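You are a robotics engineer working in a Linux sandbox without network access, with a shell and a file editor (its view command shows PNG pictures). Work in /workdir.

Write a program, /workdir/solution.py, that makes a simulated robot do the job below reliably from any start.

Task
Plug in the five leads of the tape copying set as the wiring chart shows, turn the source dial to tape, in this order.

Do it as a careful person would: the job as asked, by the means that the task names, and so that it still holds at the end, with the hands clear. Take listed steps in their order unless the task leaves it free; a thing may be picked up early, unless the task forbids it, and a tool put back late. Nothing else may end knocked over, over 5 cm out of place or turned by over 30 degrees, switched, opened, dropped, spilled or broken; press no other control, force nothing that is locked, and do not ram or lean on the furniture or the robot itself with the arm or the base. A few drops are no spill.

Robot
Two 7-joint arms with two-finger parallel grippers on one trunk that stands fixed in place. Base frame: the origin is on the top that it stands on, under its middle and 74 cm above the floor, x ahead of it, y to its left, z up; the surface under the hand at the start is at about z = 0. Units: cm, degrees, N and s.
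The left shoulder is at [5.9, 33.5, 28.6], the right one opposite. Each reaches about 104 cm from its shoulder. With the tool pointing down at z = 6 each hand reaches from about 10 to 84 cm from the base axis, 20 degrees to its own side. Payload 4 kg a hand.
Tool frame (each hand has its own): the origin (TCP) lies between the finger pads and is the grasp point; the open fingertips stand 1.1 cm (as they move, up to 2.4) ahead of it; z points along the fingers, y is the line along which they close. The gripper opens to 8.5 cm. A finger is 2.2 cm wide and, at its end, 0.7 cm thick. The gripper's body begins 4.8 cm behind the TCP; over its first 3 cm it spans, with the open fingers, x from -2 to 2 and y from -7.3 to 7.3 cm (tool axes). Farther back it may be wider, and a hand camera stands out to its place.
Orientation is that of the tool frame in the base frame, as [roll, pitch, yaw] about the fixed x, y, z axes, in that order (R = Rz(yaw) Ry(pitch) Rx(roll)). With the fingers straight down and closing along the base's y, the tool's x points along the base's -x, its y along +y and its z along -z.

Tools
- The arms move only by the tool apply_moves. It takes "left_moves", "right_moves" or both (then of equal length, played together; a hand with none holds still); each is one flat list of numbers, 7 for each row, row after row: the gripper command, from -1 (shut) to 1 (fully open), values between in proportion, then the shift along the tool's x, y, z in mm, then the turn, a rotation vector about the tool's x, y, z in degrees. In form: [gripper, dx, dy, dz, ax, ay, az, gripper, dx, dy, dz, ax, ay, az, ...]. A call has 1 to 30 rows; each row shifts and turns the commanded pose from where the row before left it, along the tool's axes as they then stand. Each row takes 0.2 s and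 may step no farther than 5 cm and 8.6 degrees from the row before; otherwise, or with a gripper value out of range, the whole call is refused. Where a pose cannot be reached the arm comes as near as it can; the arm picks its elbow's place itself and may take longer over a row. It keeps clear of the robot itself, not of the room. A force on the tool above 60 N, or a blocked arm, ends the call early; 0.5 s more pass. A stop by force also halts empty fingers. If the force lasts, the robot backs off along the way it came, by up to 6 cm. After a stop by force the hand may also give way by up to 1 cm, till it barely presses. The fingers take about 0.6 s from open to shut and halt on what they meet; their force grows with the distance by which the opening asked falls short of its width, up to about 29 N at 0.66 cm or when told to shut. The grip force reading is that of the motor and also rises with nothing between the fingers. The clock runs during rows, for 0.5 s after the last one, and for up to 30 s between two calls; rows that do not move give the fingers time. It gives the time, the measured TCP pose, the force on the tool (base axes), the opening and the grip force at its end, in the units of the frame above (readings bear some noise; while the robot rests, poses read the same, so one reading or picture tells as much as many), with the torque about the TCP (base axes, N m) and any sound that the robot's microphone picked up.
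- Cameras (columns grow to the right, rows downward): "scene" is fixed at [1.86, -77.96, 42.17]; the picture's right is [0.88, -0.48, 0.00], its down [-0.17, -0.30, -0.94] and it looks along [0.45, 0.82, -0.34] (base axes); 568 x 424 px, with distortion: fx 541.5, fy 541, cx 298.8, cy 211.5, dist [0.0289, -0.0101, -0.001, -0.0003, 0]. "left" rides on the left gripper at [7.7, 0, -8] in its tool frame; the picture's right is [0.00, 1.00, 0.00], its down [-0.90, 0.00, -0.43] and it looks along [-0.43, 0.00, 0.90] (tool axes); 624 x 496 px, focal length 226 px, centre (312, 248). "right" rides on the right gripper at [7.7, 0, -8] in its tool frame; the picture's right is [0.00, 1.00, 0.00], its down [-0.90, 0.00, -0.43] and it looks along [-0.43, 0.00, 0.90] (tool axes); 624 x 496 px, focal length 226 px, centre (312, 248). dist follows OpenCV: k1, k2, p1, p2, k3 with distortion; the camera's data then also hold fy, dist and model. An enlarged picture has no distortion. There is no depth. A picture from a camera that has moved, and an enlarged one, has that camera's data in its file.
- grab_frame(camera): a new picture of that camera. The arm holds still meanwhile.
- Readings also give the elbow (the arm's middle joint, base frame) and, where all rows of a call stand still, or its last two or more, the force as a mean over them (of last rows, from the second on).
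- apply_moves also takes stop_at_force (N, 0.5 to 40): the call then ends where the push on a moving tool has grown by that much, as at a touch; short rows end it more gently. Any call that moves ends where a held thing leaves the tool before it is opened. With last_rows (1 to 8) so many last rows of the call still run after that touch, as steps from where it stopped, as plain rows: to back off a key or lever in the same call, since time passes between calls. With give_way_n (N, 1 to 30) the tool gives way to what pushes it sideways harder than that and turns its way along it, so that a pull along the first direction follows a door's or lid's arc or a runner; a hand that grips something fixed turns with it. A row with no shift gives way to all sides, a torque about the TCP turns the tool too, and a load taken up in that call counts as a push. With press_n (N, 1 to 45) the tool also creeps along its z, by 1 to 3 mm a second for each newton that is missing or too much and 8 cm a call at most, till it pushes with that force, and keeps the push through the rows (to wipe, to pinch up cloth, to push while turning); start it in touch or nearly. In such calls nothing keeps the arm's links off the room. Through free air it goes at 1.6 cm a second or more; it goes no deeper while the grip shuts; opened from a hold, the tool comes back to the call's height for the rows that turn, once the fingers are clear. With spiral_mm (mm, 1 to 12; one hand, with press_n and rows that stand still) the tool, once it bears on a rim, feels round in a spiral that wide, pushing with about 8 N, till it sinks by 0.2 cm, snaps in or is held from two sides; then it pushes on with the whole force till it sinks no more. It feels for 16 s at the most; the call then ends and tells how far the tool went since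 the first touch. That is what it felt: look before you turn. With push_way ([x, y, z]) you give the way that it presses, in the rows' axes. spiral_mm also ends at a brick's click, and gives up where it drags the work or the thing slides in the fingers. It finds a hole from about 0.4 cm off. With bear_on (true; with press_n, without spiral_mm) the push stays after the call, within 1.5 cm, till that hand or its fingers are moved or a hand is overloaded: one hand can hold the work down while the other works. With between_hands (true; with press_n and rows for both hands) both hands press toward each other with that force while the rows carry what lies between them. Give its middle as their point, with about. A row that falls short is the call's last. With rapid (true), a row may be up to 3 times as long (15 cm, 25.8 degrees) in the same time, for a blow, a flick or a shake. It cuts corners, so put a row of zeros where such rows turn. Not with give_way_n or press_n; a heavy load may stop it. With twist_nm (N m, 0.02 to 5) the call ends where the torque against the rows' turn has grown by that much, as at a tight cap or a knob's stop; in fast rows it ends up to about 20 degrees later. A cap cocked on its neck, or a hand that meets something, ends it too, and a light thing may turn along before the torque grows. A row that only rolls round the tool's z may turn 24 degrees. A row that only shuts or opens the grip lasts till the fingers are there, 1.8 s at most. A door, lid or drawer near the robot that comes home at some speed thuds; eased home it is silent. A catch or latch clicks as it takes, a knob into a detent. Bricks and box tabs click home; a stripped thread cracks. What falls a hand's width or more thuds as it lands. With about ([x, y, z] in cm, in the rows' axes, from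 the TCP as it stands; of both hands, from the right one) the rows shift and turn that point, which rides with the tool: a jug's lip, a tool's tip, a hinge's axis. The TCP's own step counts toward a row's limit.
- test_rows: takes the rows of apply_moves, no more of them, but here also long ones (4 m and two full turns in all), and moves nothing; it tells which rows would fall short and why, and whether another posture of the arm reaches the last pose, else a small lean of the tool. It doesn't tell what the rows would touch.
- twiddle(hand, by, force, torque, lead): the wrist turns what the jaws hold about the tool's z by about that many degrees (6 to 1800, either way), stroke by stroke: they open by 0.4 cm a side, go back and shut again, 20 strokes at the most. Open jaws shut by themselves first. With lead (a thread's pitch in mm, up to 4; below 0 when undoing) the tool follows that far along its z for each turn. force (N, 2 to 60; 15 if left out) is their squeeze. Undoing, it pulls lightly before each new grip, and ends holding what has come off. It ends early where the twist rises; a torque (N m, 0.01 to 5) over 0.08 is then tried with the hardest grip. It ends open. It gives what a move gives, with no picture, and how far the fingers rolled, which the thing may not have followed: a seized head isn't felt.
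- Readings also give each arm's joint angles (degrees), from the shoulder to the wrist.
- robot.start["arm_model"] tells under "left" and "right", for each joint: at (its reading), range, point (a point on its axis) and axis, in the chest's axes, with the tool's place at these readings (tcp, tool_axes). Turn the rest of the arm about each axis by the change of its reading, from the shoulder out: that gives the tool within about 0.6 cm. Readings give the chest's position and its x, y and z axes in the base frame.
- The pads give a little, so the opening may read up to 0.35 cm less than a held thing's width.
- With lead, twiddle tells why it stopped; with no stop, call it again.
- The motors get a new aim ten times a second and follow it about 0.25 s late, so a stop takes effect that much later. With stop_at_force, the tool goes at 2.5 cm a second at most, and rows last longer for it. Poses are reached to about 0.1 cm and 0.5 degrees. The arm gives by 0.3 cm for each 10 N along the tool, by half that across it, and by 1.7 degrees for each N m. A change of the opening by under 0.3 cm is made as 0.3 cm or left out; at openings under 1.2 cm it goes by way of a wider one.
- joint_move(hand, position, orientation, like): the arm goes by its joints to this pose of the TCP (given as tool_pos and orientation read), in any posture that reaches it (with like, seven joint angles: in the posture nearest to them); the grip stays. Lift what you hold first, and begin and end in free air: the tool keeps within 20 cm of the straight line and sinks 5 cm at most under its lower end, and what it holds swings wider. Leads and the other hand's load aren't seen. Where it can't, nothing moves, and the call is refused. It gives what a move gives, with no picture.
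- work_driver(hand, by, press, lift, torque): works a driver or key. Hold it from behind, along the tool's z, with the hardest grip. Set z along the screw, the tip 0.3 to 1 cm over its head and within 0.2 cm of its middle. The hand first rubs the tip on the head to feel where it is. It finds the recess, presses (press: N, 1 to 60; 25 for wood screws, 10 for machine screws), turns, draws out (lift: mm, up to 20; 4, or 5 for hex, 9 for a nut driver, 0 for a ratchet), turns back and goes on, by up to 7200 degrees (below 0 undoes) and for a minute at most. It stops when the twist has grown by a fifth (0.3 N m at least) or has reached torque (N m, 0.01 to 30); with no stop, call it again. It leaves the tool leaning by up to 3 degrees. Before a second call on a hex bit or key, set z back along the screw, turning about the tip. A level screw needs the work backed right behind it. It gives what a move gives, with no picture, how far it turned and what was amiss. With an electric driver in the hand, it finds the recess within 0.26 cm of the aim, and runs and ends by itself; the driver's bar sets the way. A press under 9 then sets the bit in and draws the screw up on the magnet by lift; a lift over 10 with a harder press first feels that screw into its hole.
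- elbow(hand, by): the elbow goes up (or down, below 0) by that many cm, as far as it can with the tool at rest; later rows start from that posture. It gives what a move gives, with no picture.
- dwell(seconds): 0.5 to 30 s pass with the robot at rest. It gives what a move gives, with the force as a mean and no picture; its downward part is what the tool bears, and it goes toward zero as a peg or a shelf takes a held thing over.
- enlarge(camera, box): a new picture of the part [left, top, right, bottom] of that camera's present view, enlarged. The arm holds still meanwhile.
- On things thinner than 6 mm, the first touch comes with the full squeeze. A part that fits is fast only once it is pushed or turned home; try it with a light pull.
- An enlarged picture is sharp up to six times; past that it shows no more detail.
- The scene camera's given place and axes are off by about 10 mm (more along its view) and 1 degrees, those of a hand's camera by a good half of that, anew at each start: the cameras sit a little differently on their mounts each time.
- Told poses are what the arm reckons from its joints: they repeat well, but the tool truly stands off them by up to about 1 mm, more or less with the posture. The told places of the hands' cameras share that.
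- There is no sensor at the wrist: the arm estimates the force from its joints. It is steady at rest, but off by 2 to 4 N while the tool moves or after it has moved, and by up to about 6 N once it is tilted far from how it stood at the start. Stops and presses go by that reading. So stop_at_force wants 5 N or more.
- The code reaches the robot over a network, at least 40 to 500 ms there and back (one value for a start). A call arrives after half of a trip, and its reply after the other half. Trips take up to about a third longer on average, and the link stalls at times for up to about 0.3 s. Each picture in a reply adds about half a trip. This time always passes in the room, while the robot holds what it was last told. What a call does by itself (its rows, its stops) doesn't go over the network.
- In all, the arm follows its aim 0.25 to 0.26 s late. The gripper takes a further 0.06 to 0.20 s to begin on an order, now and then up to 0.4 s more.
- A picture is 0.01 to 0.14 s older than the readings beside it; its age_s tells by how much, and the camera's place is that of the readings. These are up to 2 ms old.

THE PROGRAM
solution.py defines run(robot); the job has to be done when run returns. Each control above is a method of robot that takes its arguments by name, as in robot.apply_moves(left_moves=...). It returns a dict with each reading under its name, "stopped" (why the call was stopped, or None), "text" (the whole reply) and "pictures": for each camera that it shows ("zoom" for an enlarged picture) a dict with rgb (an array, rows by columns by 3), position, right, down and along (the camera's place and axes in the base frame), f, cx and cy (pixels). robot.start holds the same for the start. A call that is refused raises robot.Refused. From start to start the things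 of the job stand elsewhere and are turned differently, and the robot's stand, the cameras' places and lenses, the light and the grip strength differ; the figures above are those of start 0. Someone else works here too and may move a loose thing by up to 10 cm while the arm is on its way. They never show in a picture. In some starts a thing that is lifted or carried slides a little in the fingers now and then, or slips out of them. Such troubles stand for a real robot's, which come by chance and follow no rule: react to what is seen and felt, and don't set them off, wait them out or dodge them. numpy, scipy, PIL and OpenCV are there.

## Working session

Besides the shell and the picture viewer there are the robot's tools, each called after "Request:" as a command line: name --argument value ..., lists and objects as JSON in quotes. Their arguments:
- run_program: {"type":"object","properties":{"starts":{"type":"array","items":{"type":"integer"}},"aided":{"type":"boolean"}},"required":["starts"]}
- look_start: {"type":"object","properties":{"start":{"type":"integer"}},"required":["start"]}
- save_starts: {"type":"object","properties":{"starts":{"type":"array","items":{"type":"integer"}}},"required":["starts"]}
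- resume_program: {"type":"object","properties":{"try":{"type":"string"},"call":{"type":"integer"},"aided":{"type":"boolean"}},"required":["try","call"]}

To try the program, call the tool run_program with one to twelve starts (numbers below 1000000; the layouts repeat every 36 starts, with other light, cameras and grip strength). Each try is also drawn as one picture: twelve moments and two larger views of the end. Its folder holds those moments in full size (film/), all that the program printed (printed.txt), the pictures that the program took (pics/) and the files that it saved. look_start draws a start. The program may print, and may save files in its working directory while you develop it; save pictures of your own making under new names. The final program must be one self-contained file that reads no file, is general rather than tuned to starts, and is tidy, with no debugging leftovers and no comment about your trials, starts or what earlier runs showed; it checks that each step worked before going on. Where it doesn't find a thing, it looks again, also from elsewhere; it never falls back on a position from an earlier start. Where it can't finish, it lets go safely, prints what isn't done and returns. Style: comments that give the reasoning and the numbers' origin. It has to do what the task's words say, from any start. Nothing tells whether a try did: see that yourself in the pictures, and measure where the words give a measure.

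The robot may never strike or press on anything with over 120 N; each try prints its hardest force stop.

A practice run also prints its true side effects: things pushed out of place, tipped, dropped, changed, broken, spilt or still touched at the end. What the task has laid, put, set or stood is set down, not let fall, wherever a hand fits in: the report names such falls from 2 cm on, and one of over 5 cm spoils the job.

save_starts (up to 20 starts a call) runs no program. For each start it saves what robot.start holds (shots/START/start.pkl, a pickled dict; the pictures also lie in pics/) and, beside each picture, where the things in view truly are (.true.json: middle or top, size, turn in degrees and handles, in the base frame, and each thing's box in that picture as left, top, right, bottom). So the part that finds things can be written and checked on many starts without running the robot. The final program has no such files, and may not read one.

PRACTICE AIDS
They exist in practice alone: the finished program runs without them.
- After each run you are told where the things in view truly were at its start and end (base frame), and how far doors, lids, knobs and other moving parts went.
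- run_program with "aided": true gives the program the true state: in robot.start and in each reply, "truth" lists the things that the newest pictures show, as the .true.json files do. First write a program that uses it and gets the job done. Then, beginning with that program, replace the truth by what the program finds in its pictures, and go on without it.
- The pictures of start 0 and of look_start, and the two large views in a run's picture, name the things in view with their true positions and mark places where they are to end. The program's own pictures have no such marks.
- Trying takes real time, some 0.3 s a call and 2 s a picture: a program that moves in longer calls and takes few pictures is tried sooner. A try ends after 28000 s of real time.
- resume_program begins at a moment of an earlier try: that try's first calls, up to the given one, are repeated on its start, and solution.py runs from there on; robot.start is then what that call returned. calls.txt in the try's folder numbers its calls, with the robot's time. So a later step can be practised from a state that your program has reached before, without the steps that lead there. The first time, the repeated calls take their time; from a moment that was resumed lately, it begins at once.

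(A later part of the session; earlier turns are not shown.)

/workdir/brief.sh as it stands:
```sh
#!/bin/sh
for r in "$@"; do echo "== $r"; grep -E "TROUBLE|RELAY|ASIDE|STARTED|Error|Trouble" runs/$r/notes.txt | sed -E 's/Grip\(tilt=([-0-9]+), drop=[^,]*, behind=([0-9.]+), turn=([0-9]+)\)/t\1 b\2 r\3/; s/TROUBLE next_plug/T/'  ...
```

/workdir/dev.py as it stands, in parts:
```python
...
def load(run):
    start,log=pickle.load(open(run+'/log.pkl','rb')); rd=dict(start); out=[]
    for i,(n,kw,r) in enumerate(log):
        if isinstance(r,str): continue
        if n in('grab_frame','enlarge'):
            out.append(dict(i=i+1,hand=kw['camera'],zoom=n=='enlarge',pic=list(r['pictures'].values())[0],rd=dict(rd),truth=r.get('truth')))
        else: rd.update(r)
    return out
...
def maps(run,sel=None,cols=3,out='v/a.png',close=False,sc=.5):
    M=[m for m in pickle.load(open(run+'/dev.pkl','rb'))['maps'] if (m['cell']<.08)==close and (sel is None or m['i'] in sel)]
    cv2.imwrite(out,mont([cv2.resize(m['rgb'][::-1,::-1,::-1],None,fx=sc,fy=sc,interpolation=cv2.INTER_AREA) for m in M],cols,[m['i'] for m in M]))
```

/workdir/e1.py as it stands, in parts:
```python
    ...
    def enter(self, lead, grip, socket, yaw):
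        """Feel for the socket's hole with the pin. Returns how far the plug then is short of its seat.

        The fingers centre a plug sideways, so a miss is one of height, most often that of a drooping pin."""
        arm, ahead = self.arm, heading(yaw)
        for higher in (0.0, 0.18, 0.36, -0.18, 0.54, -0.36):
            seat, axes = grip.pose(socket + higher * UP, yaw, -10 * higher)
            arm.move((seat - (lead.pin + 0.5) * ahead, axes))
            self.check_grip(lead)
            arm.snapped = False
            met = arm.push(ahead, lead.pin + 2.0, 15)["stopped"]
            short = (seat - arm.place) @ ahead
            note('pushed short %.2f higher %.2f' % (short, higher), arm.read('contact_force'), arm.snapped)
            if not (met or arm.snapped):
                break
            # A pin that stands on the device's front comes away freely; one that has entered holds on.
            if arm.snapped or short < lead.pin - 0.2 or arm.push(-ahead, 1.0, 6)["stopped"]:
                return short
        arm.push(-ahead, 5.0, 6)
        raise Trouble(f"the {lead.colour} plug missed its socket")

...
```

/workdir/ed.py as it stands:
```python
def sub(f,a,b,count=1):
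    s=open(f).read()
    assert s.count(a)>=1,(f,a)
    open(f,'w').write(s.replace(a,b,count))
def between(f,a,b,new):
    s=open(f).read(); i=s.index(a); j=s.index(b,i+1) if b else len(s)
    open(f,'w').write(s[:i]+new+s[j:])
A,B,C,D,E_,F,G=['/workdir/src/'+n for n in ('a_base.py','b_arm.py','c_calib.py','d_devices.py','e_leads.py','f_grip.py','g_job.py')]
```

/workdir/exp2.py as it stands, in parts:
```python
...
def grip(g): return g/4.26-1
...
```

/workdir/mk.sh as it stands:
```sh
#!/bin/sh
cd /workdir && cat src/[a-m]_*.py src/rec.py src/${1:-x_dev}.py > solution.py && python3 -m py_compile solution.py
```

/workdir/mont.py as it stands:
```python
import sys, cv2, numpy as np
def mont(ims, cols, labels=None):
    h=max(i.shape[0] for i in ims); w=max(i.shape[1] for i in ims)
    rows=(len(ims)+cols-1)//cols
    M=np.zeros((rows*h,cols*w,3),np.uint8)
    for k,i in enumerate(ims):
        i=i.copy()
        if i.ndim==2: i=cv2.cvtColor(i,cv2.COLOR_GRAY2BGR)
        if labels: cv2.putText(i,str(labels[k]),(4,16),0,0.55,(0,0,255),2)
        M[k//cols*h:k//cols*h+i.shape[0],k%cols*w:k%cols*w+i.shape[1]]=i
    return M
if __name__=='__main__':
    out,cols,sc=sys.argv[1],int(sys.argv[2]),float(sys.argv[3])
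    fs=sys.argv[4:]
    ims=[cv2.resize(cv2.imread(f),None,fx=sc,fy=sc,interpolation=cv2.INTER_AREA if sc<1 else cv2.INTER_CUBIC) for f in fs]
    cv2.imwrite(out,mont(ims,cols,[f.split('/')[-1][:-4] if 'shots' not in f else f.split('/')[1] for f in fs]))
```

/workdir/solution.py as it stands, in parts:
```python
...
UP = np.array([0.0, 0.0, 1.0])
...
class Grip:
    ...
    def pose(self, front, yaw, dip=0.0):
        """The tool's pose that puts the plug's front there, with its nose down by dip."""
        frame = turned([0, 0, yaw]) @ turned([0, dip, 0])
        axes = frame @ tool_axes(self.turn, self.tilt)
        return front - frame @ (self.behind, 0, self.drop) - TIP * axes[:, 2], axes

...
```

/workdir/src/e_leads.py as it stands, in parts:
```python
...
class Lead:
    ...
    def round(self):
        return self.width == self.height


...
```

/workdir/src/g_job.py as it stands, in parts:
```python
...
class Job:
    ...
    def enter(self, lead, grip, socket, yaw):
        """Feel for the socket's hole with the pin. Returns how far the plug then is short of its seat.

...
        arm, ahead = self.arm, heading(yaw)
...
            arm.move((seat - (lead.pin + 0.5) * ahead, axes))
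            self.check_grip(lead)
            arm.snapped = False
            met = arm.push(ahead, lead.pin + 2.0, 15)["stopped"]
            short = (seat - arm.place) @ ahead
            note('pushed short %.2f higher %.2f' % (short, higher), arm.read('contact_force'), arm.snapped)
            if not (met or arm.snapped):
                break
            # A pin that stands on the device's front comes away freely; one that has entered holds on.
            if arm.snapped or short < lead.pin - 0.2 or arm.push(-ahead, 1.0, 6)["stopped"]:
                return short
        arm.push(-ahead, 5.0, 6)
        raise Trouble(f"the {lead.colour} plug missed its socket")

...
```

```bash
cd /workdir && cat > e3.py <<'EOF'
from ed import *
sub(G, """        The fingers centre a plug sideways, so a miss is one of height, most often that of a drooping pin.\"\"\"
""", """        The fingers centre a plug sideways, so a miss is one of height. The mouth takes a pin from about 0.18 off, and
        a held plug hangs about 0.06 lower than reckoned, by the side load with which it goes in.\"\"\"
""")
sub(G, """        for higher in (0.0, 0.18, 0.36, -0.18, 0.54, -0.36):
            seat, axes = grip.pose(socket + higher * UP, yaw, -10 * higher)
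""", """        for higher in (0.06, 0.26, -0.14, 0.46, -0.34):
            seat, axes = grip.pose(socket + higher * UP, yaw)
""")
EOF
python3 e3.py && ./mk.sh && sed -n '/def grip_as_seen/,/def press_home/p' src/g_job.py && tail -5 solution.py | cut -c1-120
```

```text
    def grip_as_seen(self, lead, grip):
        """The grip, corrected by a look at the held plug."""
        arm = self.arm
        view = arm.look(arm.place + arm.axes[:, 2] * 2, 5)
        shift = grip.seen_shift(view, arm.tool_seen(view), lead)
        note('held %.2f gap %.2f' % (shift, arm.read("finger_gap")))
        if abs(shift) < 0.65:  # the picture is searched no further
            return dataclasses.replace(grip, behind=grip.behind + shift)
        if self.tries < 2:
            raise Trouble(f"the {lead.colour} plug sits askew in the fingers")
        return grip

    def enter(self, lead, grip, socket, yaw):
        """Feel for the socket's hole with the pin. Returns how far the plug then is short of its seat.

        The fingers centre a plug sideways, so a miss is one of height. The mouth takes a pin from about 0.18 off, and
        a held plug hangs about 0.06 lower than reckoned, by the side load with which it goes in."""
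        arm, ahead = self.arm, heading(yaw)
        for higher in (0.06, 0.26, -0.14, 0.46, -0.34):
            seat, axes = grip.pose(socket + higher * UP, yaw)
            arm.move((seat - (lead.pin + 0.5) * ahead, axes))
            self.check_grip(lead)
            arm.snapped = False
            met = arm.push(ahead, lead.pin + 2.0, 15)["stopped"]
            short = (seat - arm.place) @ ahead
            note('pushed short %.2f higher %.2f' % (short, higher), arm.read('contact_force'), arm.snapped)
            if not (met or arm.snapped):
                break
            # A pin that stands on the device's front comes away freely; one that has entered holds on.
            if arm.snapped or short < lead.pin - 0.2 or arm.push(-ahead, 1.0, 6)["stopped"]:
                return short
        arm.push(-ahead, 5.0, 6)
        raise Trouble(f"the {lead.colour} plug missed its socket")

    def connect(self, plan):
        """Take a plug from the table and push it into its socket."""
        self.take_over(plan.arm)
        arm, lead = plan.arm, plan.plug.lead
        device, label = self.devices[plan.end[0]], plan.end[1]
        self.settle(device, label)
        socket, ahead = device.socket(label), heading(device.yaw)
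        before, over = socket - (lead.pin + 0.8) * ahead, (CARRY - SOCKET_Z) * UP
        stage = socket - STAGE * ahead + over
        plug, grip = self.pick_up(plan, lambda plug, grip: [*self.carry_way(plug, grip, stage, device.yaw), *(
            grip.pose(front, device.yaw) for front in (before, socket + 0.5 * ahead))])
        arm.move(*self.carry_way(plug, grip, stage, device.yaw), step=2.0, stop_at_force=SNAG)
        self.check_grip(lead)
        self.lifts[lead.colour] = LIFTS  # it has been carried over the other cords, so it can no longer lie under them
        grip = self.grip_as_seen(lead, grip)
        arm.move(grip.pose(before + over, device.yaw), grip.pose(before, device.yaw), step=1.0, stop_at_force=SNAG)
        arm.drive(ahead, self.enter(lead, grip, socket, device.yaw) + 1.2)
        self.check_grip(lead)
        note('DONE' if arm.snapped else 'STARTED', plan.end, arm.read('contact_force'), (arm.place - grip.pose(socket, device.yaw)[0]) @ turned([0, 0, device.yaw]))
        device.plugged[label] = arm.snapped
        self.failed.remove(plan)
        self.release(ahead)

    def press_home(self, lead, end):
        job.leave()
        robot.save()
        pickle.dump(dict(maps=maps, mounts={a.name: a.mount for a in job.arms}), open('dev.pkl', 'wb'))
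        open('notes.txt', 'w').write('\n'.join(NOTES) + '\n')
        print('real %.0f' % (time.time() - T0), 'seated', sum(sum(d.plugged.values()) for d in job.devices.values()), 'd
```

Request:
run_program --starts '[1,2,3,5,7,9,13,19,20,26,29,34]'

```text
start 1: the program ran to its end; ended at 2363 s after 1822 calls; force stops 0; side effects: none; picture: runs/028_start1/film.png
truly, at the start (base frame, cm): red lead middle [29.2, 21.1, 0.3]; red plug middle [40.9, 25.0, 0.6], turned -87.0 degrees; red plug middle [41.2, 18.6, 0.6], turned -87.0 degrees; yellow lead middle [22.8, 7.1, 0.3]; yellow plug middle [32.9, 13.7, 0.6], turned -72.0 degrees; yellow plug middle [34.8, 7.6, 0.6], turned -72.0 degrees; green lead middle [25.3, -9.3, 0.3]; green plug middle [37.1, -5.9, 0.6], turned -89.0 degrees; green plug middle [37.2, -12.3, 0.6], turned -89.0 degrees; white lead middle [27.4, -28.4, 0.3]; white plug middle [37.8, -22.5, 0.6], turned -77.0 degrees; white plug middle [39.9, -28.4, 0.6], turned -75.0 degrees; blue lead middle [26.5, -30.9, 0.5]; blue plug middle [39.3, -33.0, 0.5], turned -109.0 degrees; blue plug middle [35.0, -38.1, 0.5], turned -109.0 degrees; source dial middle [51.3, -11.2, 8.1], turned to 0.0 degrees (shut 0.0, open 120.0)
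truly, at the end (base frame, cm): red lead middle [34.3, -1.5, 1.8]; red plug middle [45.8, 4.3, 3.6], turned -90.0 degrees; red plug middle [45.9, -7.2, 3.6], turned -90.0 degrees; yellow lead middle [34.3, 24.4, 1.6]; yellow plug middle [45.5, 29.8, 3.6], turned -88.0 degrees; yellow plug middle [45.7, 20.2, 3.6], turned -91.0 degrees; green lead middle [35.1, -28.4, 1.7]; green plug middle [45.9, -18.8, 3.6], turned -90.0 degrees; green plug middle [45.9, -38.5, 3.6], turned -90.0 degrees; white lead middle [33.3, -12.6, 1.0]; white plug middle [45.9, -3.6, 3.6], turned -90.0 degrees; white plug middle [39.9, -28.1, 0.6], turned -139.0 degrees; blue lead middle [34.4, -20.6, 1.7]; blue plug middle [45.7, -14.9, 3.6], turned -90.0 degrees; blue plug middle [45.6, -26.7, 3.5], turned -91.0 degrees; source dial middle [53.0, -11.2, 8.1], turned to 0.0 degrees (shut 0.0, open 120.0)
truly, parts that move: source dial turns from 0 (shut) to 120 (open) degrees: 0 at the start, 0 to 0 on the way, 0 at the end
real 2294 seated 9 dial False started 0 troubles 18

start 2: the program ran to its end; ended at 1117 s after 650 calls; force stops 0; side effects: none; picture: runs/028_start2/film.png
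truly, at the start (base frame, cm): red lead middle [29.2, 31.4, 0.3]; red plug middle [41.2, 34.0, 0.6], turned -93.0 degrees; red plug middle [41.0, 27.6, 0.6], turned -93.0 degrees; yellow lead middle [22.8, 10.5, 0.4]; yellow plug middle [33.2, 15.7, 0.6], turned 124.0 degrees; yellow plug middle [32.9, 6.6, 0.6], turned 60.0 degrees; green lead middle [26.5, -2.7, 0.3]; green plug middle [37.8, 0.2, 0.6], turned -91.0 degrees; green plug middle [38.8, -7.0, 0.6], turned -102.0 degrees; white lead middle [31.0, -19.0, 0.3]; white plug middle [42.8, -19.1, 0.6], turned -99.0 degrees; white plug middle [41.8, -25.5, 0.6], turned -99.0 degrees; blue lead middle [19.2, -32.2, 0.3]; blue plug middle [26.8, -22.9, 0.5], turned -54.0 degrees; blue plug middle [30.6, -28.1, 0.5], turned -54.0 degrees; source dial middle [51.6, -6.4, 8.1], turned to 0.0 degrees (shut 0.0, open 120.0)
truly, at the end (base frame, cm): red lead middle [34.3, 3.1, 1.9]; red plug middle [45.9, 8.7, 3.6], turned -90.0 degrees; red plug middle [45.9, -2.3, 3.6], turned -91.0 degrees; yellow lead middle [34.7, 29.6, 2.8]; yellow plug middle [45.7, 34.1, 3.6], turned -90.0 degrees; yellow plug middle [45.7, 24.5, 3.6], turned 90.0 degrees; green lead middle [35.0, -23.2, 1.7]; green plug middle [45.8, -13.9, 3.6], turned -90.0 degrees; green plug middle [45.9, -33.0, 3.6], turned -90.0 degrees; white lead middle [34.3, 7.9, 1.8]; white plug middle [45.9, 12.5, 3.6], turned -90.0 degrees; white plug middle [45.8, 1.3, 3.6], turned -91.0 degrees; blue lead middle [34.3, -16.4, 1.7]; blue plug middle [45.5, -10.0, 3.6], turned -90.0 degrees; blue plug middle [45.6, -23.2, 3.6], turned -92.0 degrees; source dial middle [52.9, -6.4, 8.1], turned to 120.0 degrees (shut 0.0, open 120.0)
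truly, parts that move: source dial turns from 0 (shut) to 120 (open) degrees: 0 at the start, 0 to 120 on the way, 120 at the end
real 1448 seated 10 dial True started 0 troubles 0

start 3: the program ran to its end; ended at 1632 s after 804 calls; force stops 0; side effects: none; picture: runs/028_start3/film.png
truly, at the start (base frame, cm): red lead middle [20.8, 22.1, 0.4]; red plug middle [32.7, 25.2, 0.6], turned -90.0 degrees; red plug middle [32.6, 18.9, 0.6], turned -91.0 degrees; yellow lead middle [27.3, 18.6, 0.3]; yellow plug middle [39.1, 21.3, 0.6], turned -92.0 degrees; yellow plug middle [38.8, 14.9, 0.6], turned -92.0 degrees; green lead middle [24.7, 4.0, 0.3]; green plug middle [35.8, 9.5, 0.6], turned -78.0 degrees; green plug middle [37.0, 3.3, 0.6], turned -78.0 degrees; white lead middle [22.5, -10.8, 0.3]; white plug middle [32.9, -4.2, 0.6], turned -73.0 degrees; white plug middle [34.8, -10.3, 0.6], turned -73.0 degrees; blue lead middle [20.1, -24.3, 0.3]; blue plug middle [29.2, -16.4, 0.5], turned -65.0 degrees; blue plug middle [32.0, -22.2, 0.5], turned -65.0 degrees; source dial middle [51.2, -1.6, 8.1], turned to 0.0 degrees (shut 0.0, open 120.0)
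truly, at the end (base frame, cm): red lead middle [34.4, 8.0, 1.6]; red plug middle [45.9, 14.3, 3.6], turned -90.0 degrees; red plug middle [45.9, 2.5, 3.6], turned -91.0 degrees; yellow lead middle [34.4, 34.2, 1.6]; yellow plug middle [45.7, 39.0, 3.6], turned -90.0 degrees; yellow plug middle [45.7, 30.1, 3.6], turned -90.0 degrees; green lead middle [34.9, -18.8, 1.8]; green plug middle [45.7, -9.1, 3.6], turned -91.0 degrees; green plug middle [45.9, -28.4, 3.6], turned -89.0 degrees; white lead middle [34.4, 12.3, 1.8]; white plug middle [45.9, 18.1, 3.6], turned -90.0 degrees; white plug middle [45.9, 6.1, 3.6], turned -91.0 degrees; blue lead middle [34.4, -11.8, 1.7]; blue plug middle [45.5, -5.3, 3.6], turned -90.0 degrees; blue plug middle [45.7, -18.4, 3.6], turned -90.0 degrees; source dial middle [52.9, -1.6, 8.1], turned to 120.0 degrees (shut 0.0, open 120.0)
truly, parts that move: source dial turns from 0 (shut) to 120 (open) degrees: 0 at the start, 0 to 120 on the way, 120 at the end
real 1868 seated 10 dial True started 0 troubles 2

start 5: the program ran to its end; ended at 1175 s after 709 calls; force stops 0; side effects: none; picture: runs/028_start5/film.png
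truly, at the start (base frame, cm): red lead middle [19.4, 13.7, 0.3]; red plug middle [30.8, 18.5, 0.6], turned -82.0 degrees; red plug middle [31.6, 12.1, 0.6], turned -82.0 degrees; yellow lead middle [24.9, 1.2, 0.3]; yellow plug middle [35.8, 6.4, 0.6], turned -80.0 degrees; yellow plug middle [36.9, 0.2, 0.6], turned -80.0 degrees; green lead middle [26.2, -17.7, 0.3]; green plug middle [36.7, -11.2, 0.6], turned -72.0 degrees; green plug middle [38.5, -17.3, 0.6], turned -77.0 degrees; white lead middle [23.7, -21.6, 0.4]; white plug middle [36.6, -23.9, 0.6], turned -107.0 degrees; white plug middle [31.7, -30.4, 0.6], turned -120.0 degrees; blue lead middle [23.0, -34.0, 0.3]; blue plug middle [35.0, -35.3, 0.5], turned -112.0 degrees; blue plug middle [32.6, -41.3, 0.5], turned -112.0 degrees; source dial middle [52.8, -18.1, 8.1], turned to 0.0 degrees (shut 0.0, open 120.0)
truly, at the end (base frame, cm): red lead middle [34.3, -7.8, 2.1]; red plug middle [45.8, -2.1, 3.6], turned -90.0 degrees; red plug middle [45.9, -14.1, 3.6], turned -91.0 degrees; yellow lead middle [34.4, 17.5, 1.6]; yellow plug middle [45.7, 22.7, 3.6], turned -89.0 degrees; yellow plug middle [45.7, 13.7, 3.6], turned -90.0 degrees; green lead middle [35.0, -35.5, 1.7]; green plug middle [45.8, -25.8, 3.6], turned -90.0 degrees; green plug middle [45.8, -45.7, 3.6], turned -91.0 degrees; white lead middle [34.8, -5.6, 2.5]; white plug middle [45.9, 1.7, 3.6], turned 90.0 degrees; white plug middle [45.9, -10.5, 3.6], turned -91.0 degrees; blue lead middle [34.2, -27.9, 1.7]; blue plug middle [45.4, -21.9, 3.6], turned -90.0 degrees; blue plug middle [45.6, -34.2, 3.5], turned -92.0 degrees; source dial middle [52.9, -18.2, 8.1], turned to 120.0 degrees (shut 0.0, open 120.0)
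truly, parts that move: source dial turns from 0 (shut) to 120 (open) degrees: 0 at the start, 0 to 120 on the way, 120 at the end
real 1470 seated 10 dial True started 0 troubles 1

start 7: the program ran to its end; ended at 1188 s after 729 calls; force stops 0; side effects: none; picture: runs/028_start7/film.png
truly, at the start (base frame, cm): red lead middle [28.2, 40.8, 0.3]; red plug middle [40.4, 42.4, 0.6], turned -97.0 degrees; red plug middle [39.6, 36.1, 0.6], turned -97.0 degrees; yellow lead middle [29.0, 15.8, 0.4]; yellow plug middle [38.5, 23.7, 0.6], turned -64.0 degrees; yellow plug middle [40.6, 17.8, 0.6], turned -68.0 degrees; green lead middle [23.0, 7.4, 0.4]; green plug middle [35.0, 7.3, 0.6], turned -108.0 degrees; green plug middle [33.9, 1.2, 0.6], turned -103.0 degrees; white lead middle [26.3, -12.7, 0.3]; white plug middle [37.1, -6.8, 0.6], turned -77.0 degrees; white plug middle [38.6, -13.1, 0.6], turned -77.0 degrees; blue lead middle [26.1, -23.4, 0.3]; blue plug middle [37.5, -19.5, 0.5], turned -87.0 degrees; blue plug middle [37.9, -25.9, 0.5], turned -87.0 degrees; source dial middle [52.6, -2.9, 8.1], turned to 0.0 degrees (shut 0.0, open 120.0)
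truly, at the end (base frame, cm): red lead middle [34.4, 7.2, 1.9]; red plug middle [45.9, 13.4, 3.6], turned -90.0 degrees; red plug middle [45.9, 1.0, 3.6], turned -90.0 degrees; yellow lead middle [34.4, 33.4, 1.5]; yellow plug middle [45.7, 38.3, 3.5], turned -91.0 degrees; yellow plug middle [45.6, 29.2, 3.6], turned -90.0 degrees; green lead middle [34.9, -19.2, 1.7]; green plug middle [45.9, -10.6, 3.6], turned -90.0 degrees; green plug middle [45.9, -28.3, 3.6], turned -90.0 degrees; white lead middle [34.4, 11.0, 1.8]; white plug middle [45.9, 17.2, 3.6], turned -90.0 degrees; white plug middle [45.9, 4.6, 3.6], turned -90.0 degrees; blue lead middle [34.4, -12.7, 1.8]; blue plug middle [45.7, -6.7, 3.6], turned -90.0 degrees; blue plug middle [45.6, -19.1, 3.6], turned -91.0 degrees; source dial middle [53.0, -3.0, 8.1], turned to 120.0 degrees (shut 0.0, open 120.0)
truly, parts that move: source dial turns from 0 (shut) to 120 (open) degrees: 0 at the start, 0 to 120 on the way, 120 at the end
real 1491 seated 10 dial True started 1 troubles 1

start 9: the program ran to its end; ended at 1459 s after 779 calls; force stops 1, the hardest at 60 N; side effects: none; picture: runs/028_start9/film.png
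truly, at the start (base frame, cm): red lead middle [26.0, 27.7, 0.3]; red plug middle [37.8, 31.1, 0.6], turned -89.0 degrees; red plug middle [37.9, 24.7, 0.6], turned -89.0 degrees; yellow lead middle [26.8, 17.5, 0.3]; yellow plug middle [38.8, 18.2, 0.6], turned -102.0 degrees; yellow plug middle [37.5, 12.0, 0.6], turned -102.0 degrees; green lead middle [27.7, 3.9, 0.3]; green plug middle [39.8, 6.1, 0.6], turned -94.0 degrees; green plug middle [39.3, -0.3, 0.6], turned -94.0 degrees; white lead middle [27.9, -13.2, 0.3]; white plug middle [39.6, -9.5, 0.6], turned -87.0 degrees; white plug middle [39.9, -15.9, 0.6], turned -87.0 degrees; blue lead middle [20.5, -15.8, 0.4]; blue plug middle [32.5, -14.0, 0.5], turned -97.0 degrees; blue plug middle [31.6, -20.4, 0.5], turned -97.0 degrees; source dial middle [51.0, -7.0, 8.1], turned to 0.0 degrees (shut 0.0, open 120.0)
truly, at the end (base frame, cm): red lead middle [34.2, 3.0, 1.9]; red plug middle [45.9, 8.6, 3.6], turned -90.0 degrees; red plug middle [45.8, -2.3, 3.6], turned -91.0 degrees; yellow lead middle [34.5, 29.6, 1.6]; yellow plug middle [45.7, 35.5, 3.6], turned -91.0 degrees; yellow plug middle [45.7, 24.4, 3.6], turned -90.0 degrees; green lead middle [35.4, -25.3, 1.7]; green plug middle [45.4, -13.9, 3.6], turned -91.0 degrees; green plug middle [45.9, -36.8, 3.6], turned -91.0 degrees; white lead middle [34.3, 6.9, 1.7]; white plug middle [45.9, 12.4, 3.6], turned -90.0 degrees; white plug middle [45.8, 1.3, 3.6], turned -91.0 degrees; blue lead middle [34.3, -16.3, 1.5]; blue plug middle [45.3, -10.0, 3.6], turned -90.0 degrees; blue plug middle [45.6, -23.1, 3.6], turned -92.0 degrees; source dial middle [52.7, -6.4, 8.1], turned to 120.0 degrees (shut 0.0, open 120.0)
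truly, parts that move: source dial turns from 0 (shut) to 120 (open) degrees: 0 at the start, 0 to 120 on the way, 120 at the end
real 1755 seated 10 dial True started 0 troubles 0

start 13: the program ran to its end; ended at 1449 s after 725 calls; force stops 0; side effects: none; picture: runs/028_start13/film.png
truly, at the start (base frame, cm): red lead middle [10.4, 9.1, 0.3]; red plug middle [22.1, 12.9, 0.6], turned -85.0 degrees; red plug middle [22.4, 6.5, 0.6], turned -87.0 degrees; yellow lead middle [22.3, 14.0, 0.3]; yellow plug middle [34.1, 11.8, 0.6], turned -116.0 degrees; yellow plug middle [31.3, 6.0, 0.6], turned -116.0 degrees; green lead middle [24.2, -10.3, 0.3]; green plug middle [36.4, -11.2, 0.6], turned -109.0 degrees; green plug middle [34.3, -17.2, 0.6], turned -109.0 degrees; white lead middle [20.8, -23.0, 0.3]; white plug middle [33.1, -21.9, 0.6], turned -100.0 degrees; white plug middle [32.0, -28.2, 0.6], turned -100.0 degrees; blue lead middle [22.5, -31.4, 0.3]; blue plug middle [34.5, -32.5, 0.5], turned -111.0 degrees; blue plug middle [32.2, -38.5, 0.5], turned -111.0 degrees; source dial middle [47.9, -17.0, 8.1], turned to 0.0 degrees (shut 0.0, open 120.0)
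truly, at the end (base frame, cm): red lead middle [29.4, -7.5, 1.6]; red plug middle [40.9, -1.3, 3.6], turned -90.0 degrees; red plug middle [40.9, -13.1, 3.6], turned -90.0 degrees; yellow lead middle [29.5, 17.3, 1.6]; yellow plug middle [40.7, 22.7, 3.5], turned -91.0 degrees; yellow plug middle [40.7, 14.5, 3.6], turned -90.0 degrees; green lead middle [29.9, -34.0, 1.7]; green plug middle [40.8, -24.7, 3.6], turned -90.0 degrees; green plug middle [40.9, -43.5, 3.6], turned -90.0 degrees; white lead middle [29.4, -3.3, 1.8]; white plug middle [40.9, 2.5, 3.6], turned -90.0 degrees; white plug middle [40.9, -9.5, 3.6], turned -90.0 degrees; blue lead middle [29.4, -27.0, 1.8]; blue plug middle [40.7, -20.8, 3.6], turned -89.0 degrees; blue plug middle [40.6, -33.5, 3.6], turned -93.0 degrees; source dial middle [48.0, -17.1, 8.1], turned to 120.0 degrees (shut 0.0, open 120.0)
truly, parts that move: source dial turns from 0 (shut) to 120 (open) degrees: 0 at the start, 0 to 120 on the way, 120 at the end
real 1669 seated 10 dial True started 0 troubles 1

start 19: the program ran to its end; ended at 1408 s after 810 calls; force stops 0; side effects: none; picture: runs/028_start19/film.png
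truly, at the start (base frame, cm): red lead middle [21.0, 34.1, 0.3]; red plug middle [33.2, 32.9, 0.6], turned -111.0 degrees; red plug middle [31.0, 26.9, 0.6], turned -111.0 degrees; yellow lead middle [24.1, 19.1, 0.3]; yellow plug middle [35.5, 14.8, 0.6], turned -126.0 degrees; yellow plug middle [31.2, 9.3, 0.6], turned -126.0 degrees; green lead middle [30.6, 10.3, 0.3]; green plug middle [42.7, 12.7, 0.6], turned -93.0 degrees; green plug middle [42.3, 6.3, 0.6], turned -93.0 degrees; white lead middle [28.4, -22.8, 0.3]; white plug middle [38.9, -16.2, 0.6], turned -68.0 degrees; white plug middle [40.2, -21.4, 0.6], turned -69.0 degrees; blue lead middle [19.1, -19.9, 0.4]; blue plug middle [31.7, -22.8, 0.6], turned -112.0 degrees; blue plug middle [26.8, -27.9, 0.7], turned -116.0 degrees; source dial middle [51.8, -8.0, 8.1], turned to 0.0 degrees (shut 0.0, open 120.0)
truly, at the end (base frame, cm): red lead middle [34.3, 2.3, 1.9]; red plug middle [45.9, 8.7, 3.6], turned -90.0 degrees; red plug middle [45.8, -3.7, 3.6], turned -91.0 degrees; yellow lead middle [34.4, 28.9, 1.7]; yellow plug middle [45.7, 34.1, 3.7], turned -89.0 degrees; yellow plug middle [45.7, 24.5, 3.6], turned -90.0 degrees; green lead middle [34.6, -23.9, 1.7]; green plug middle [45.5, -15.3, 3.6], turned -91.0 degrees; green plug middle [45.9, -32.7, 3.6], turned -90.0 degrees; white lead middle [34.4, 6.0, 1.7]; white plug middle [46.0, 12.5, 3.6], turned -90.0 degrees; white plug middle [45.9, -0.1, 3.6], turned -91.0 degrees; blue lead middle [34.3, -17.0, 1.5]; blue plug middle [45.5, -11.5, 3.6], turned -90.0 degrees; blue plug middle [45.6, -23.2, 3.5], turned -91.0 degrees; source dial middle [52.8, -7.9, 8.1], turned to 119.9 degrees (shut 0.0, open 120.0)
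truly, parts that move: source dial turns from 0 (shut) to 120 (open) degrees: 0 at the start, 0 to 120 on the way, 119.9 at the end
real 1718 seated 10 dial True started 0 troubles 3

start 20: the program ran to its end; ended at 1149 s after 691 calls; force stops 0; side effects: none; picture: runs/028_start20/film.png
truly, at the start (base frame, cm): red lead middle [27.5, 28.4, 0.3]; red plug middle [38.9, 32.9, 0.6], turned -84.0 degrees; red plug middle [39.6, 26.6, 0.6], turned -84.0 degrees; yellow lead middle [28.8, 13.1, 0.3]; yellow plug middle [38.3, 20.6, 0.6], turned -67.0 degrees; yellow plug middle [40.8, 14.8, 0.6], turned -67.0 degrees; green lead middle [23.8, -0.1, 0.3]; green plug middle [34.1, 6.0, 0.6], turned -73.0 degrees; green plug middle [36.3, 0.7, 0.6], turned -77.0 degrees; white lead middle [24.0, -4.7, 0.5]; white plug middle [37.2, -7.7, 0.6], turned -112.0 degrees; white plug middle [31.5, -13.0, 0.6], turned -113.0 degrees; blue lead middle [26.2, -30.6, 0.3]; blue plug middle [34.7, -21.9, 0.5], turned -60.0 degrees; blue plug middle [37.9, -27.5, 0.5], turned -60.0 degrees; source dial middle [52.2, -1.8, 8.1], turned to 0.0 degrees (shut 0.0, open 120.0)
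truly, at the end (base frame, cm): red lead middle [34.3, 8.0, 1.9]; red plug middle [45.9, 14.2, 3.6], turned -90.0 degrees; red plug middle [45.9, 2.3, 3.6], turned -90.0 degrees; yellow lead middle [34.3, 34.0, 1.6]; yellow plug middle [45.6, 38.9, 3.6], turned -92.0 degrees; yellow plug middle [45.7, 30.0, 3.6], turned -90.0 degrees; green lead middle [35.0, -18.7, 1.8]; green plug middle [45.8, -9.3, 3.6], turned -90.0 degrees; green plug middle [45.9, -28.5, 3.6], turned -90.0 degrees; white lead middle [34.4, 11.8, 1.8]; white plug middle [45.9, 18.0, 3.6], turned -90.0 degrees; white plug middle [45.9, 5.9, 3.6], turned -90.0 degrees; blue lead middle [34.4, -12.2, 1.8]; blue plug middle [45.6, -5.4, 3.6], turned -90.0 degrees; blue plug middle [45.7, -19.0, 3.6], turned -91.0 degrees; source dial middle [52.9, -1.7, 8.1], turned to 120.0 degrees (shut 0.0, open 120.0)
truly, parts that move: source dial turns from 0 (shut) to 120 (open) degrees: 0 at the start, 0 to 120 on the way, 120 at the end
real 1457 seated 10 dial True started 0 troubles 0

start 26: the program ran to its end; ended at 1171 s after 704 calls; force stops 0; side effects: none; picture: runs/028_start26/film.png
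truly, at the start (base frame, cm): red lead middle [28.4, 25.9, 0.3]; red plug middle [37.2, 34.6, 0.6], turned -60.0 degrees; red plug middle [40.2, 28.9, 0.6], turned -60.0 degrees; yellow lead middle [19.3, 20.4, 0.4]; yellow plug middle [30.9, 17.8, 0.7], turned -118.0 degrees; yellow plug middle [28.3, 11.9, 0.6], turned -120.0 degrees; green lead middle [28.4, 1.7, 0.5]; green plug middle [39.1, 8.0, 0.6], turned -68.0 degrees; green plug middle [40.4, 2.5, 0.6], turned -74.0 degrees; white lead middle [24.2, 0.2, 0.3]; white plug middle [35.6, -4.1, 0.7], turned -124.0 degrees; white plug middle [32.4, -9.0, 0.6], turned -124.0 degrees; blue lead middle [27.9, -20.1, 0.3]; blue plug middle [39.6, -17.3, 0.5], turned -92.0 degrees; blue plug middle [39.4, -23.7, 0.5], turned -92.0 degrees; source dial middle [51.0, -1.9, 8.1], turned to 0.0 degrees (shut 0.0, open 120.0)
truly, at the end (base frame, cm): red lead middle [34.2, 7.8, 1.9]; red plug middle [45.9, 13.6, 3.6], turned -90.0 degrees; red plug middle [45.7, 2.3, 3.6], turned -91.0 degrees; yellow lead middle [34.4, 33.5, 1.6]; yellow plug middle [45.7, 38.8, 3.6], turned -88.0 degrees; yellow plug middle [45.7, 29.4, 3.6], turned -90.0 degrees; green lead middle [35.0, -20.1, 1.8]; green plug middle [45.4, -9.3, 3.6], turned -91.0 degrees; green plug middle [45.9, -29.9, 3.6], turned -90.0 degrees; white lead middle [34.2, 11.8, 1.8]; white plug middle [45.9, 17.4, 3.6], turned -90.0 degrees; white plug middle [45.8, 5.9, 3.6], turned -91.0 degrees; blue lead middle [34.3, -12.4, 1.7]; blue plug middle [45.3, -5.4, 3.6], turned -90.0 degrees; blue plug middle [45.7, -19.4, 3.6], turned -91.0 degrees; source dial middle [52.7, -1.9, 8.1], turned to 120.0 degrees (shut 0.0, open 120.0)
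truly, parts that move: source dial turns from 0 (shut) to 120 (open) degrees: 0 at the start, 0 to 120 on the way, 120 at the end
real 1481 seated 10 dial True started 0 troubles 0

start 29: the program ran to its end; ended at 1163 s after 705 calls; force stops 0; side effects: none; picture: runs/028_start29/film.png
truly, at the start (base frame, cm): red lead middle [27.1, 24.3, 0.3]; red plug middle [38.6, 27.9, 0.6], turned -86.0 degrees; red plug middle [39.3, 21.6, 0.6], turned -96.0 degrees; yellow lead middle [18.8, 15.8, 0.3]; yellow plug middle [30.7, 13.6, 0.6], turned -111.0 degrees; yellow plug middle [28.0, 8.3, 0.6], turned -118.0 degrees; green lead middle [28.1, 3.4, 0.3]; green plug middle [40.3, 1.9, 0.6], turned -112.0 degrees; green plug middle [37.8, -4.1, 0.6], turned -112.0 degrees; white lead middle [27.6, -11.7, 0.3]; white plug middle [39.7, -9.3, 0.6], turned -94.0 degrees; white plug middle [39.2, -15.7, 0.6], turned -94.0 degrees; blue lead middle [28.0, -33.0, 0.3]; blue plug middle [36.9, -25.0, 0.5], turned -64.0 degrees; blue plug middle [39.8, -30.7, 0.5], turned -64.0 degrees; source dial middle [52.3, -8.4, 8.1], turned to 0.0 degrees (shut 0.0, open 120.0)
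truly, at the end (base frame, cm): red lead middle [34.3, 1.5, 1.9]; red plug middle [45.9, 7.8, 3.6], turned -90.0 degrees; red plug middle [45.7, -4.4, 3.6], turned -91.0 degrees; yellow lead middle [34.4, 27.2, 1.6]; yellow plug middle [45.7, 31.7, 3.6], turned -90.0 degrees; yellow plug middle [45.7, 23.6, 3.6], turned -90.0 degrees; green lead middle [34.7, -24.7, 1.7]; green plug middle [45.6, -16.0, 3.6], turned -90.0 degrees; green plug middle [45.9, -33.9, 3.6], turned -91.0 degrees; white lead middle [34.2, 5.5, 1.8]; white plug middle [45.9, 11.6, 3.6], turned -90.0 degrees; white plug middle [45.7, -0.8, 3.6], turned -91.0 degrees; blue lead middle [34.2, -17.5, 1.7]; blue plug middle [45.4, -12.1, 3.6], turned -91.0 degrees; blue plug middle [45.7, -23.1, 3.6], turned -91.0 degrees; source dial middle [52.8, -8.5, 8.1], turned to 120.0 degrees (shut 0.0, open 120.0)
truly, parts that move: source dial turns from 0 (shut) to 120 (open) degrees: 0 at the start, 0 to 120 on the way, 120 at the end
real 1446 seated 10 dial True started 0 troubles 0

start 34: the program ran to its end; ended at 1219 s after 720 calls; force stops 0; side effects: none; picture: runs/028_start34/film.png
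truly, at the start (base frame, cm): red lead middle [26.2, 22.1, 0.3]; red plug middle [35.5, 30.2, 0.6], turned -64.0 degrees; red plug middle [38.3, 24.4, 0.6], turned -64.0 degrees; yellow lead middle [22.1, 12.7, 0.3]; yellow plug middle [34.1, 12.2, 0.6], turned -108.0 degrees; yellow plug middle [32.2, 6.1, 0.6], turned -108.0 degrees; green lead middle [26.0, 4.3, 0.2]; green plug middle [38.6, 2.5, 0.6], turned -123.0 degrees; green plug middle [35.1, -2.9, 0.6], turned -123.0 degrees; white lead middle [25.6, -11.7, 0.3]; white plug middle [37.8, -10.7, 0.6], turned -100.0 degrees; white plug middle [36.7, -17.0, 0.6], turned -100.0 degrees; blue lead middle [22.2, -34.3, 0.3]; blue plug middle [30.8, -25.8, 0.5], turned -61.0 degrees; blue plug middle [33.9, -31.4, 0.5], turned -61.0 degrees; source dial middle [51.8, -6.7, 8.1], turned to 0.0 degrees (shut 0.0, open 120.0)
truly, at the end (base frame, cm): red lead middle [34.3, 3.3, 1.9]; red plug middle [45.9, 9.6, 3.6], turned -90.0 degrees; red plug middle [45.9, -2.7, 3.6], turned -91.0 degrees; yellow lead middle [34.4, 31.2, 1.6]; yellow plug middle [45.7, 37.6, 3.6], turned -89.0 degrees; yellow plug middle [45.6, 25.4, 3.6], turned -90.0 degrees; green lead middle [35.1, -25.3, 1.8]; green plug middle [45.7, -14.3, 3.6], turned -91.0 degrees; green plug middle [45.9, -34.8, 3.6], turned -90.0 degrees; white lead middle [34.4, 7.1, 1.8]; white plug middle [45.9, 13.4, 3.6], turned -90.0 degrees; white plug middle [45.9, 0.9, 3.6], turned -91.0 degrees; blue lead middle [34.3, -16.7, 1.6]; blue plug middle [45.5, -10.4, 3.5], turned -90.0 degrees; blue plug middle [45.6, -23.3, 3.6], turned -93.0 degrees; source dial middle [52.9, -6.8, 8.1], turned to 120.0 degrees (shut 0.0, open 120.0)
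truly, parts that move: source dial turns from 0 (shut) to 120 (open) degrees: 0 at the start, 0 to 120 on the way, 120 at the end
real 1494 seated 10 dial True started 0 troubles 0
```

```bash
cd /workdir && ./brief.sh 028_start{1,2,3,5,7,9,13,19,20,26,29,34} | cut -c1-130
```

```text
== 028_start1
174 ASIDE green right t0 b1.68 r0 cost 0.1 upper [49, 49] 0
204 ASIDE yellow left t0 b1.68 r0 cost 0.2 upper [51, 51] 1
320 T the white plug is no longer where it was
388 T the white plug is no longer where it was
395 RELAY white right t0 b1.68 r0 [ 9.45 30.91  0.6 ] yaw -88 to [37.15  7.7   0.6 ] 0.0 cost 0.8 of 25
449 T the white plug is no longer where it was
517 T the white plug is no longer where it was
524 RELAY white right t0 b2.4 r0 [ 9.45 30.91  0.6 ] yaw -89 to [37.14  7.7   0.6 ] 0.0 cost 2.6 of 65
578 T the white plug is no longer where it was
647 T the white plug is no longer where it was
1016 T the white plug is no longer where it was
1085 T the white plug is no longer where it was
1092 RELAY white right t0 b1.68 r0 [ 9.33 35.8   0.6 ] yaw 90 to [37.13  7.79  0.6 ] 0.0 cost 2.4 of 48
1146 T the white plug is no longer where it was
1236 T the white plug is no longer where it was
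1243 RELAY white right t0 b0.6 r0 [ 9.55 30.68  0.6 ] yaw -88 to [37.14  7.79  0.6 ] 0.0 cost 4.8 of 110
1297 T the white plug is no longer where it was
1366 T the white plug is no longer where it was
1462 T the white plug is no longer where it was
1530 T the white plug is no longer where it was
1537 RELAY white right t-10 b2.4 r0 [ 9.32 30.87  0.6 ] yaw -91 to [37.13  7.79  0.6 ] 0.0 cost 7.5 of 116
1591 T the white plug is no longer where it was
1659 T the white plug is no longer where it was
1666 RELAY white right t-10 b1.68 r0 [ 9.32 30.9   0.6 ] yaw -91 to [37.12  7.8   0.6 ] 0.0 cost 8.7 of 117
1720 T the white plug is no longer where it was
1789 T the white plug is no longer where it was
== 028_start2
155 ASIDE green right t0 b1.68 r0 cost 0.1 upper [49, 49] 0
185 ASIDE yellow left t0 b1.68 r0 cost 0.2 upper [49, 49] 1
547 RELAY green right t-10 b1.68 r0 [ 31.32 -43.68   0.6 ] yaw -80 to [ 40.06 -32.67   0.6 ] -16.514580423470424 cost 2.9 of 56
== 028_start3
202 ASIDE green right t0 b1.68 r0 cost 0.1 upper [50, 50] 0
230 ASIDE yellow left t0 b1.68 r0 cost 0.9 upper [25, 24] 0
257 ASIDE red left t0 b1.68 r0 cost 0.3 upper [50, 50] 1
358 T the white plug slipped out of the fingers
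655 T the green plug sits askew in the fingers
== 028_start5
194 ASIDE green right t0 b1.68 r0 cost 1.4 upper [19, 13] 0
205 T the right arm does not reach all the way from [ 36. -11.   5.]
213 ASIDE green right t0 b1.68 r0 cost 2.0 upper [19, 13] 1
240 ASIDE yellow left t0 b1.68 r0 cost 0.2 upper [50, 50] 1
== 028_start7
180 ASIDE green right t0 b1.68 r0 cost 0.1 upper [12, 37] 1
208 ASIDE yellow left t0 b1.68 r0 cost 0.2 upper [50, 50] 1
278 STARTED ('cassette player', 'PLAY L') [-2.3, 0.7, -1.4] [0.75 0.09 0.19]
629 T the green plug sits askew in the fingers
== 028_start9
250 ASIDE green right t0 b1.68 r0 cost 0.1 upper [49, 49] 0
278 ASIDE yellow left t0 b1.68 r0 cost 0.2 upper [50, 50] 1
375 ASIDE blue right t0 b1.68 r0 cost 0.7 upper [51, 51] 1
672 RELAY green right t-10 b1.68 r0 [ 31.62 -43.91   0.6 ] yaw -79 to [ 39.99 -37.87   0.6 ] -33.5211648262085 cost 2.2 of 45
== 028_start13
172 ASIDE green right t0 b1.68 r0 cost 0.2 upper [51, 51] 0
183 T the right arm does not reach all the way from [ 36. -11.   5.]
191 ASIDE green right t0 b1.68 r0 cost 0.3 upper [51, 51] 1
219 ASIDE yellow left t0 b1.68 r0 cost 0.3 upper [32, 18] 0
250 ASIDE red left t0 b1.68 r0 cost 1.7 upper [23, 19] 1
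== 028_start19
193 ASIDE green right t0 b1.68 r0 cost 0.4 upper [19, 29] 1
222 ASIDE yellow left t0 b1.68 r0 cost 3.2 upper [50, 50] 1
232 T the fingers met something 1.0 cm above the table
247 ASIDE yellow left t0 b1.68 r0 cost 3.2 upper [50, 50] 0
257 T the fingers met something 1.0 cm above the table
272 ASIDE yellow left t0 b2.4 r0 cost 4.9 upper [50, 50] 1
282 T the fingers met something 0.8 cm above the table
297 ASIDE yellow left t0 b2.4 r0 cost 4.3 upper [50, 50] 0
366 ASIDE blue right t0 b1.68 r0 cost 0.2 upper [50, 50] 0
== 028_start20
189 ASIDE green right t0 b1.68 r0 cost 1.5 upper [18, 13] 0
219 ASIDE yellow left t0 b1.68 r0 cost 0.1 upper [51, 51] 1
== 028_start26
224 ASIDE green right t0 b1.68 r0 cost 0.1 upper [38, 13] 0
252 ASIDE yellow left t0 b1.68 r0 cost 0.4 upper [51, 51] 1
== 028_start29
202 ASIDE green right t0 b1.68 r0 cost 0.1 upper [51, 51] 0
230 ASIDE yellow left t0 b1.68 r0 cost 0.3 upper [50, 50] 1
== 028_start34
230 ASIDE green right t0 b1.68 r0 cost 0.1 upper [50, 50] 0
255 ASIDE yellow left t0 b1.68 r0 cost 0.3 upper [50, 50] 1
```

View /workdir/runs/028_start1/film.png

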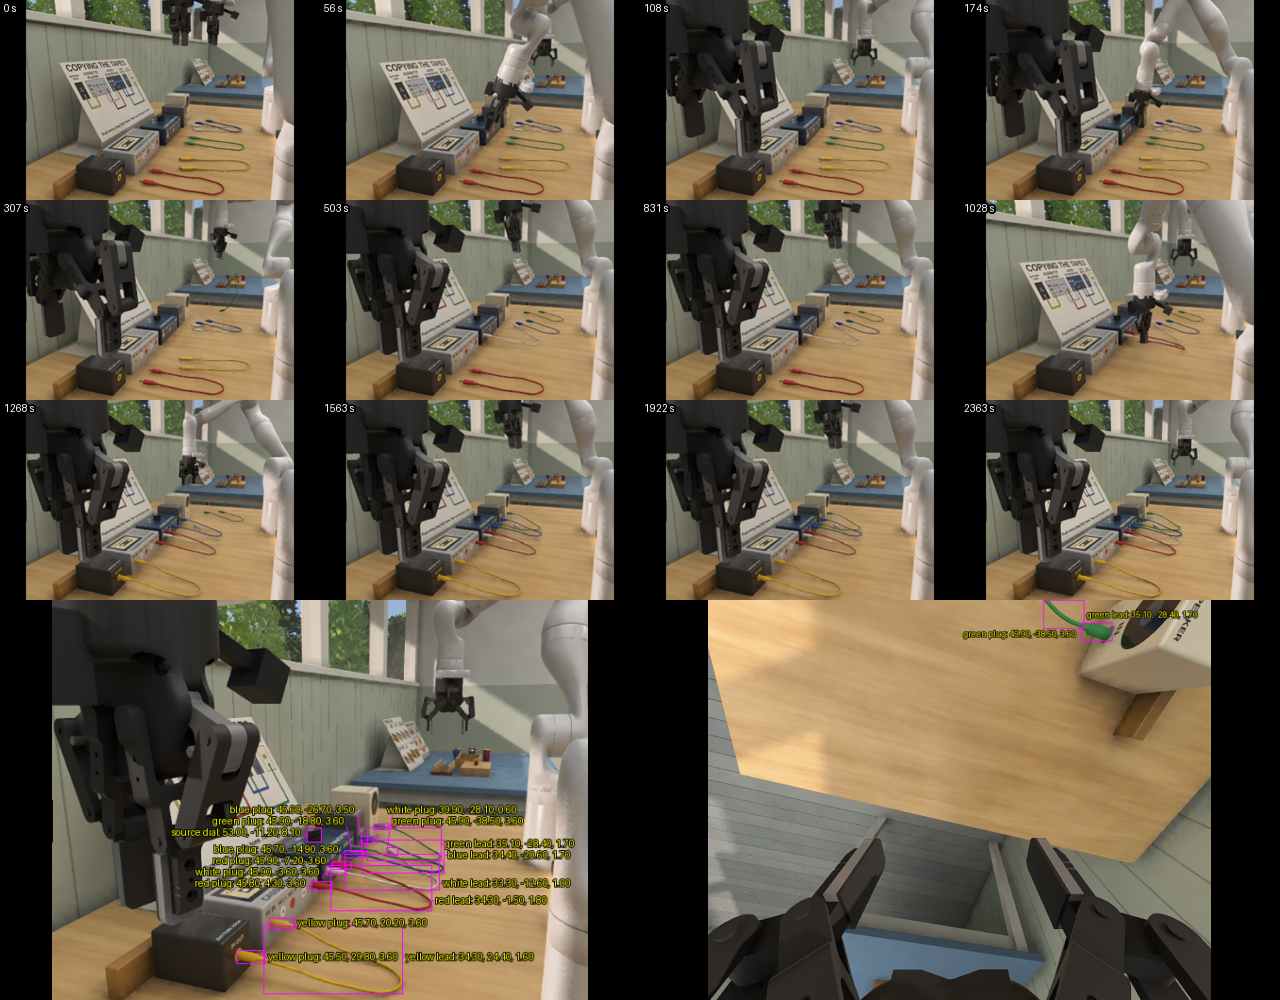

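```bash
cd /workdir && sed -n '/^2[0-9][0-9] /p;/^3[0-9][0-9] /p' runs/028_start1/notes.txt | grep -v step | cut -c1-130 | tail -22; python3 -c "
from dev import *
M=pickle.load(open('runs/028_start1/dev.pkl','rb'))['maps']
S=[m for m in M if m['cell']>.08]
print([(m['i'],m['hand'][0],round(m['y'][0]),round(m['y'][1])) for m in S])
maps('runs/028_start1',[m['i'] for m in S if 225<m['i']<400][:6],2,sc=.8)
"
```

```text
204 ASIDE yellow left Grip(tilt=0, drop=0.5, behind=1.68, turn=0) cost 0.2 upper [51, 51] 1
210 stereo [35.09  7.76  0.59] dip -0.0 apart 43 [0.96, 0.95]
210 plug [36.33  8.16  0.6 ] yaw 18 dip -0
215 picked gap 1.19 high 0.00 grip 33.8
226 PLAN left white ('audio converter', 'IN L') 9 cost 0.3
234 socket audio converter IN L [47.19 -3.53  3.65] yaw -0.2 pattern -2.0 like 0.77 share 1.00
240 stereo [ 37.73 -22.44   0.75] dip -0.0 apart 34 [0.66, 0.65]
240 plug [ 38.99 -22.13   0.6 ] yaw 14 dip -0
245 picked gap 1.19 high 0.06 grip 34.3
247 held -0.22 gap 1.19
250 pushed short 0.15 higher 0.06 [-0.7, -0.6, -0.8] True
251 DONE ('audio converter', 'IN L') [0.4, -2.1, -1.6] [-0.16 -0.08 -0.03]
257 PLAN right white ('cassette player', 'PLAY L') 9 cost 0.5
268 socket cassette player PLAY L [47.09  8.22  3.81] yaw 0.1 pattern 0.0 like 0.85 share 1.00
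320 TROUBLE next_plug the white plug is no longer where it was
327 PLAN right white ('cassette player', 'PLAY L') 6 cost 3.8
337 socket cassette player PLAY L [47.15  8.21  3.79] yaw 0.2 pattern 1.0 like 0.58 share 1.00
388 TROUBLE next_plug the white plug is no longer where it was
395 RELAY white right Grip(tilt=0, drop=0.5, behind=1.68, turn=0) [ 9.45 30.91  0.6 ] yaw -88 to [37.15  7.7   0.6 ] 0.0 cost 0.8 
[(170, 'r', -55, 45), (174, 'r', -59, 41), (197, 'r', -43, 57), (204, 'l', -39, 59), (226, 'l', -43, 57), (257, 'l', -45, 55), (327, 'l', -13, 59), (395, 'l', -21, 59), (456, 'l', -19, 59), (524, 'l', -20, 59), (585, 'l', -19, 59), (654, 'l', -28, 59), (690, 'l', -28, 59), (725, 'l', -2, 59), (756, 'l', -3, 59), (790, 'r', -69, 14), (821, 'r', -69, 14), (852, 'r', -69, -8), (888, 'r', -69, -7), (954, 'l', -20, 59), (1023, 'l', -19, 59), (1092, 'l', -20, 59), (1153, 'l', -14, 59), (1243, 'l', -14, 59), (1304, 'l', -19, 59), (1400, 'l', -20, 59), (1469, 'l', -19, 59), (1537, 'l', -20, 59), (1598, 'l', -19, 59), (1666, 'l', -20, 59), (1727, 'l', -19, 59)]
```

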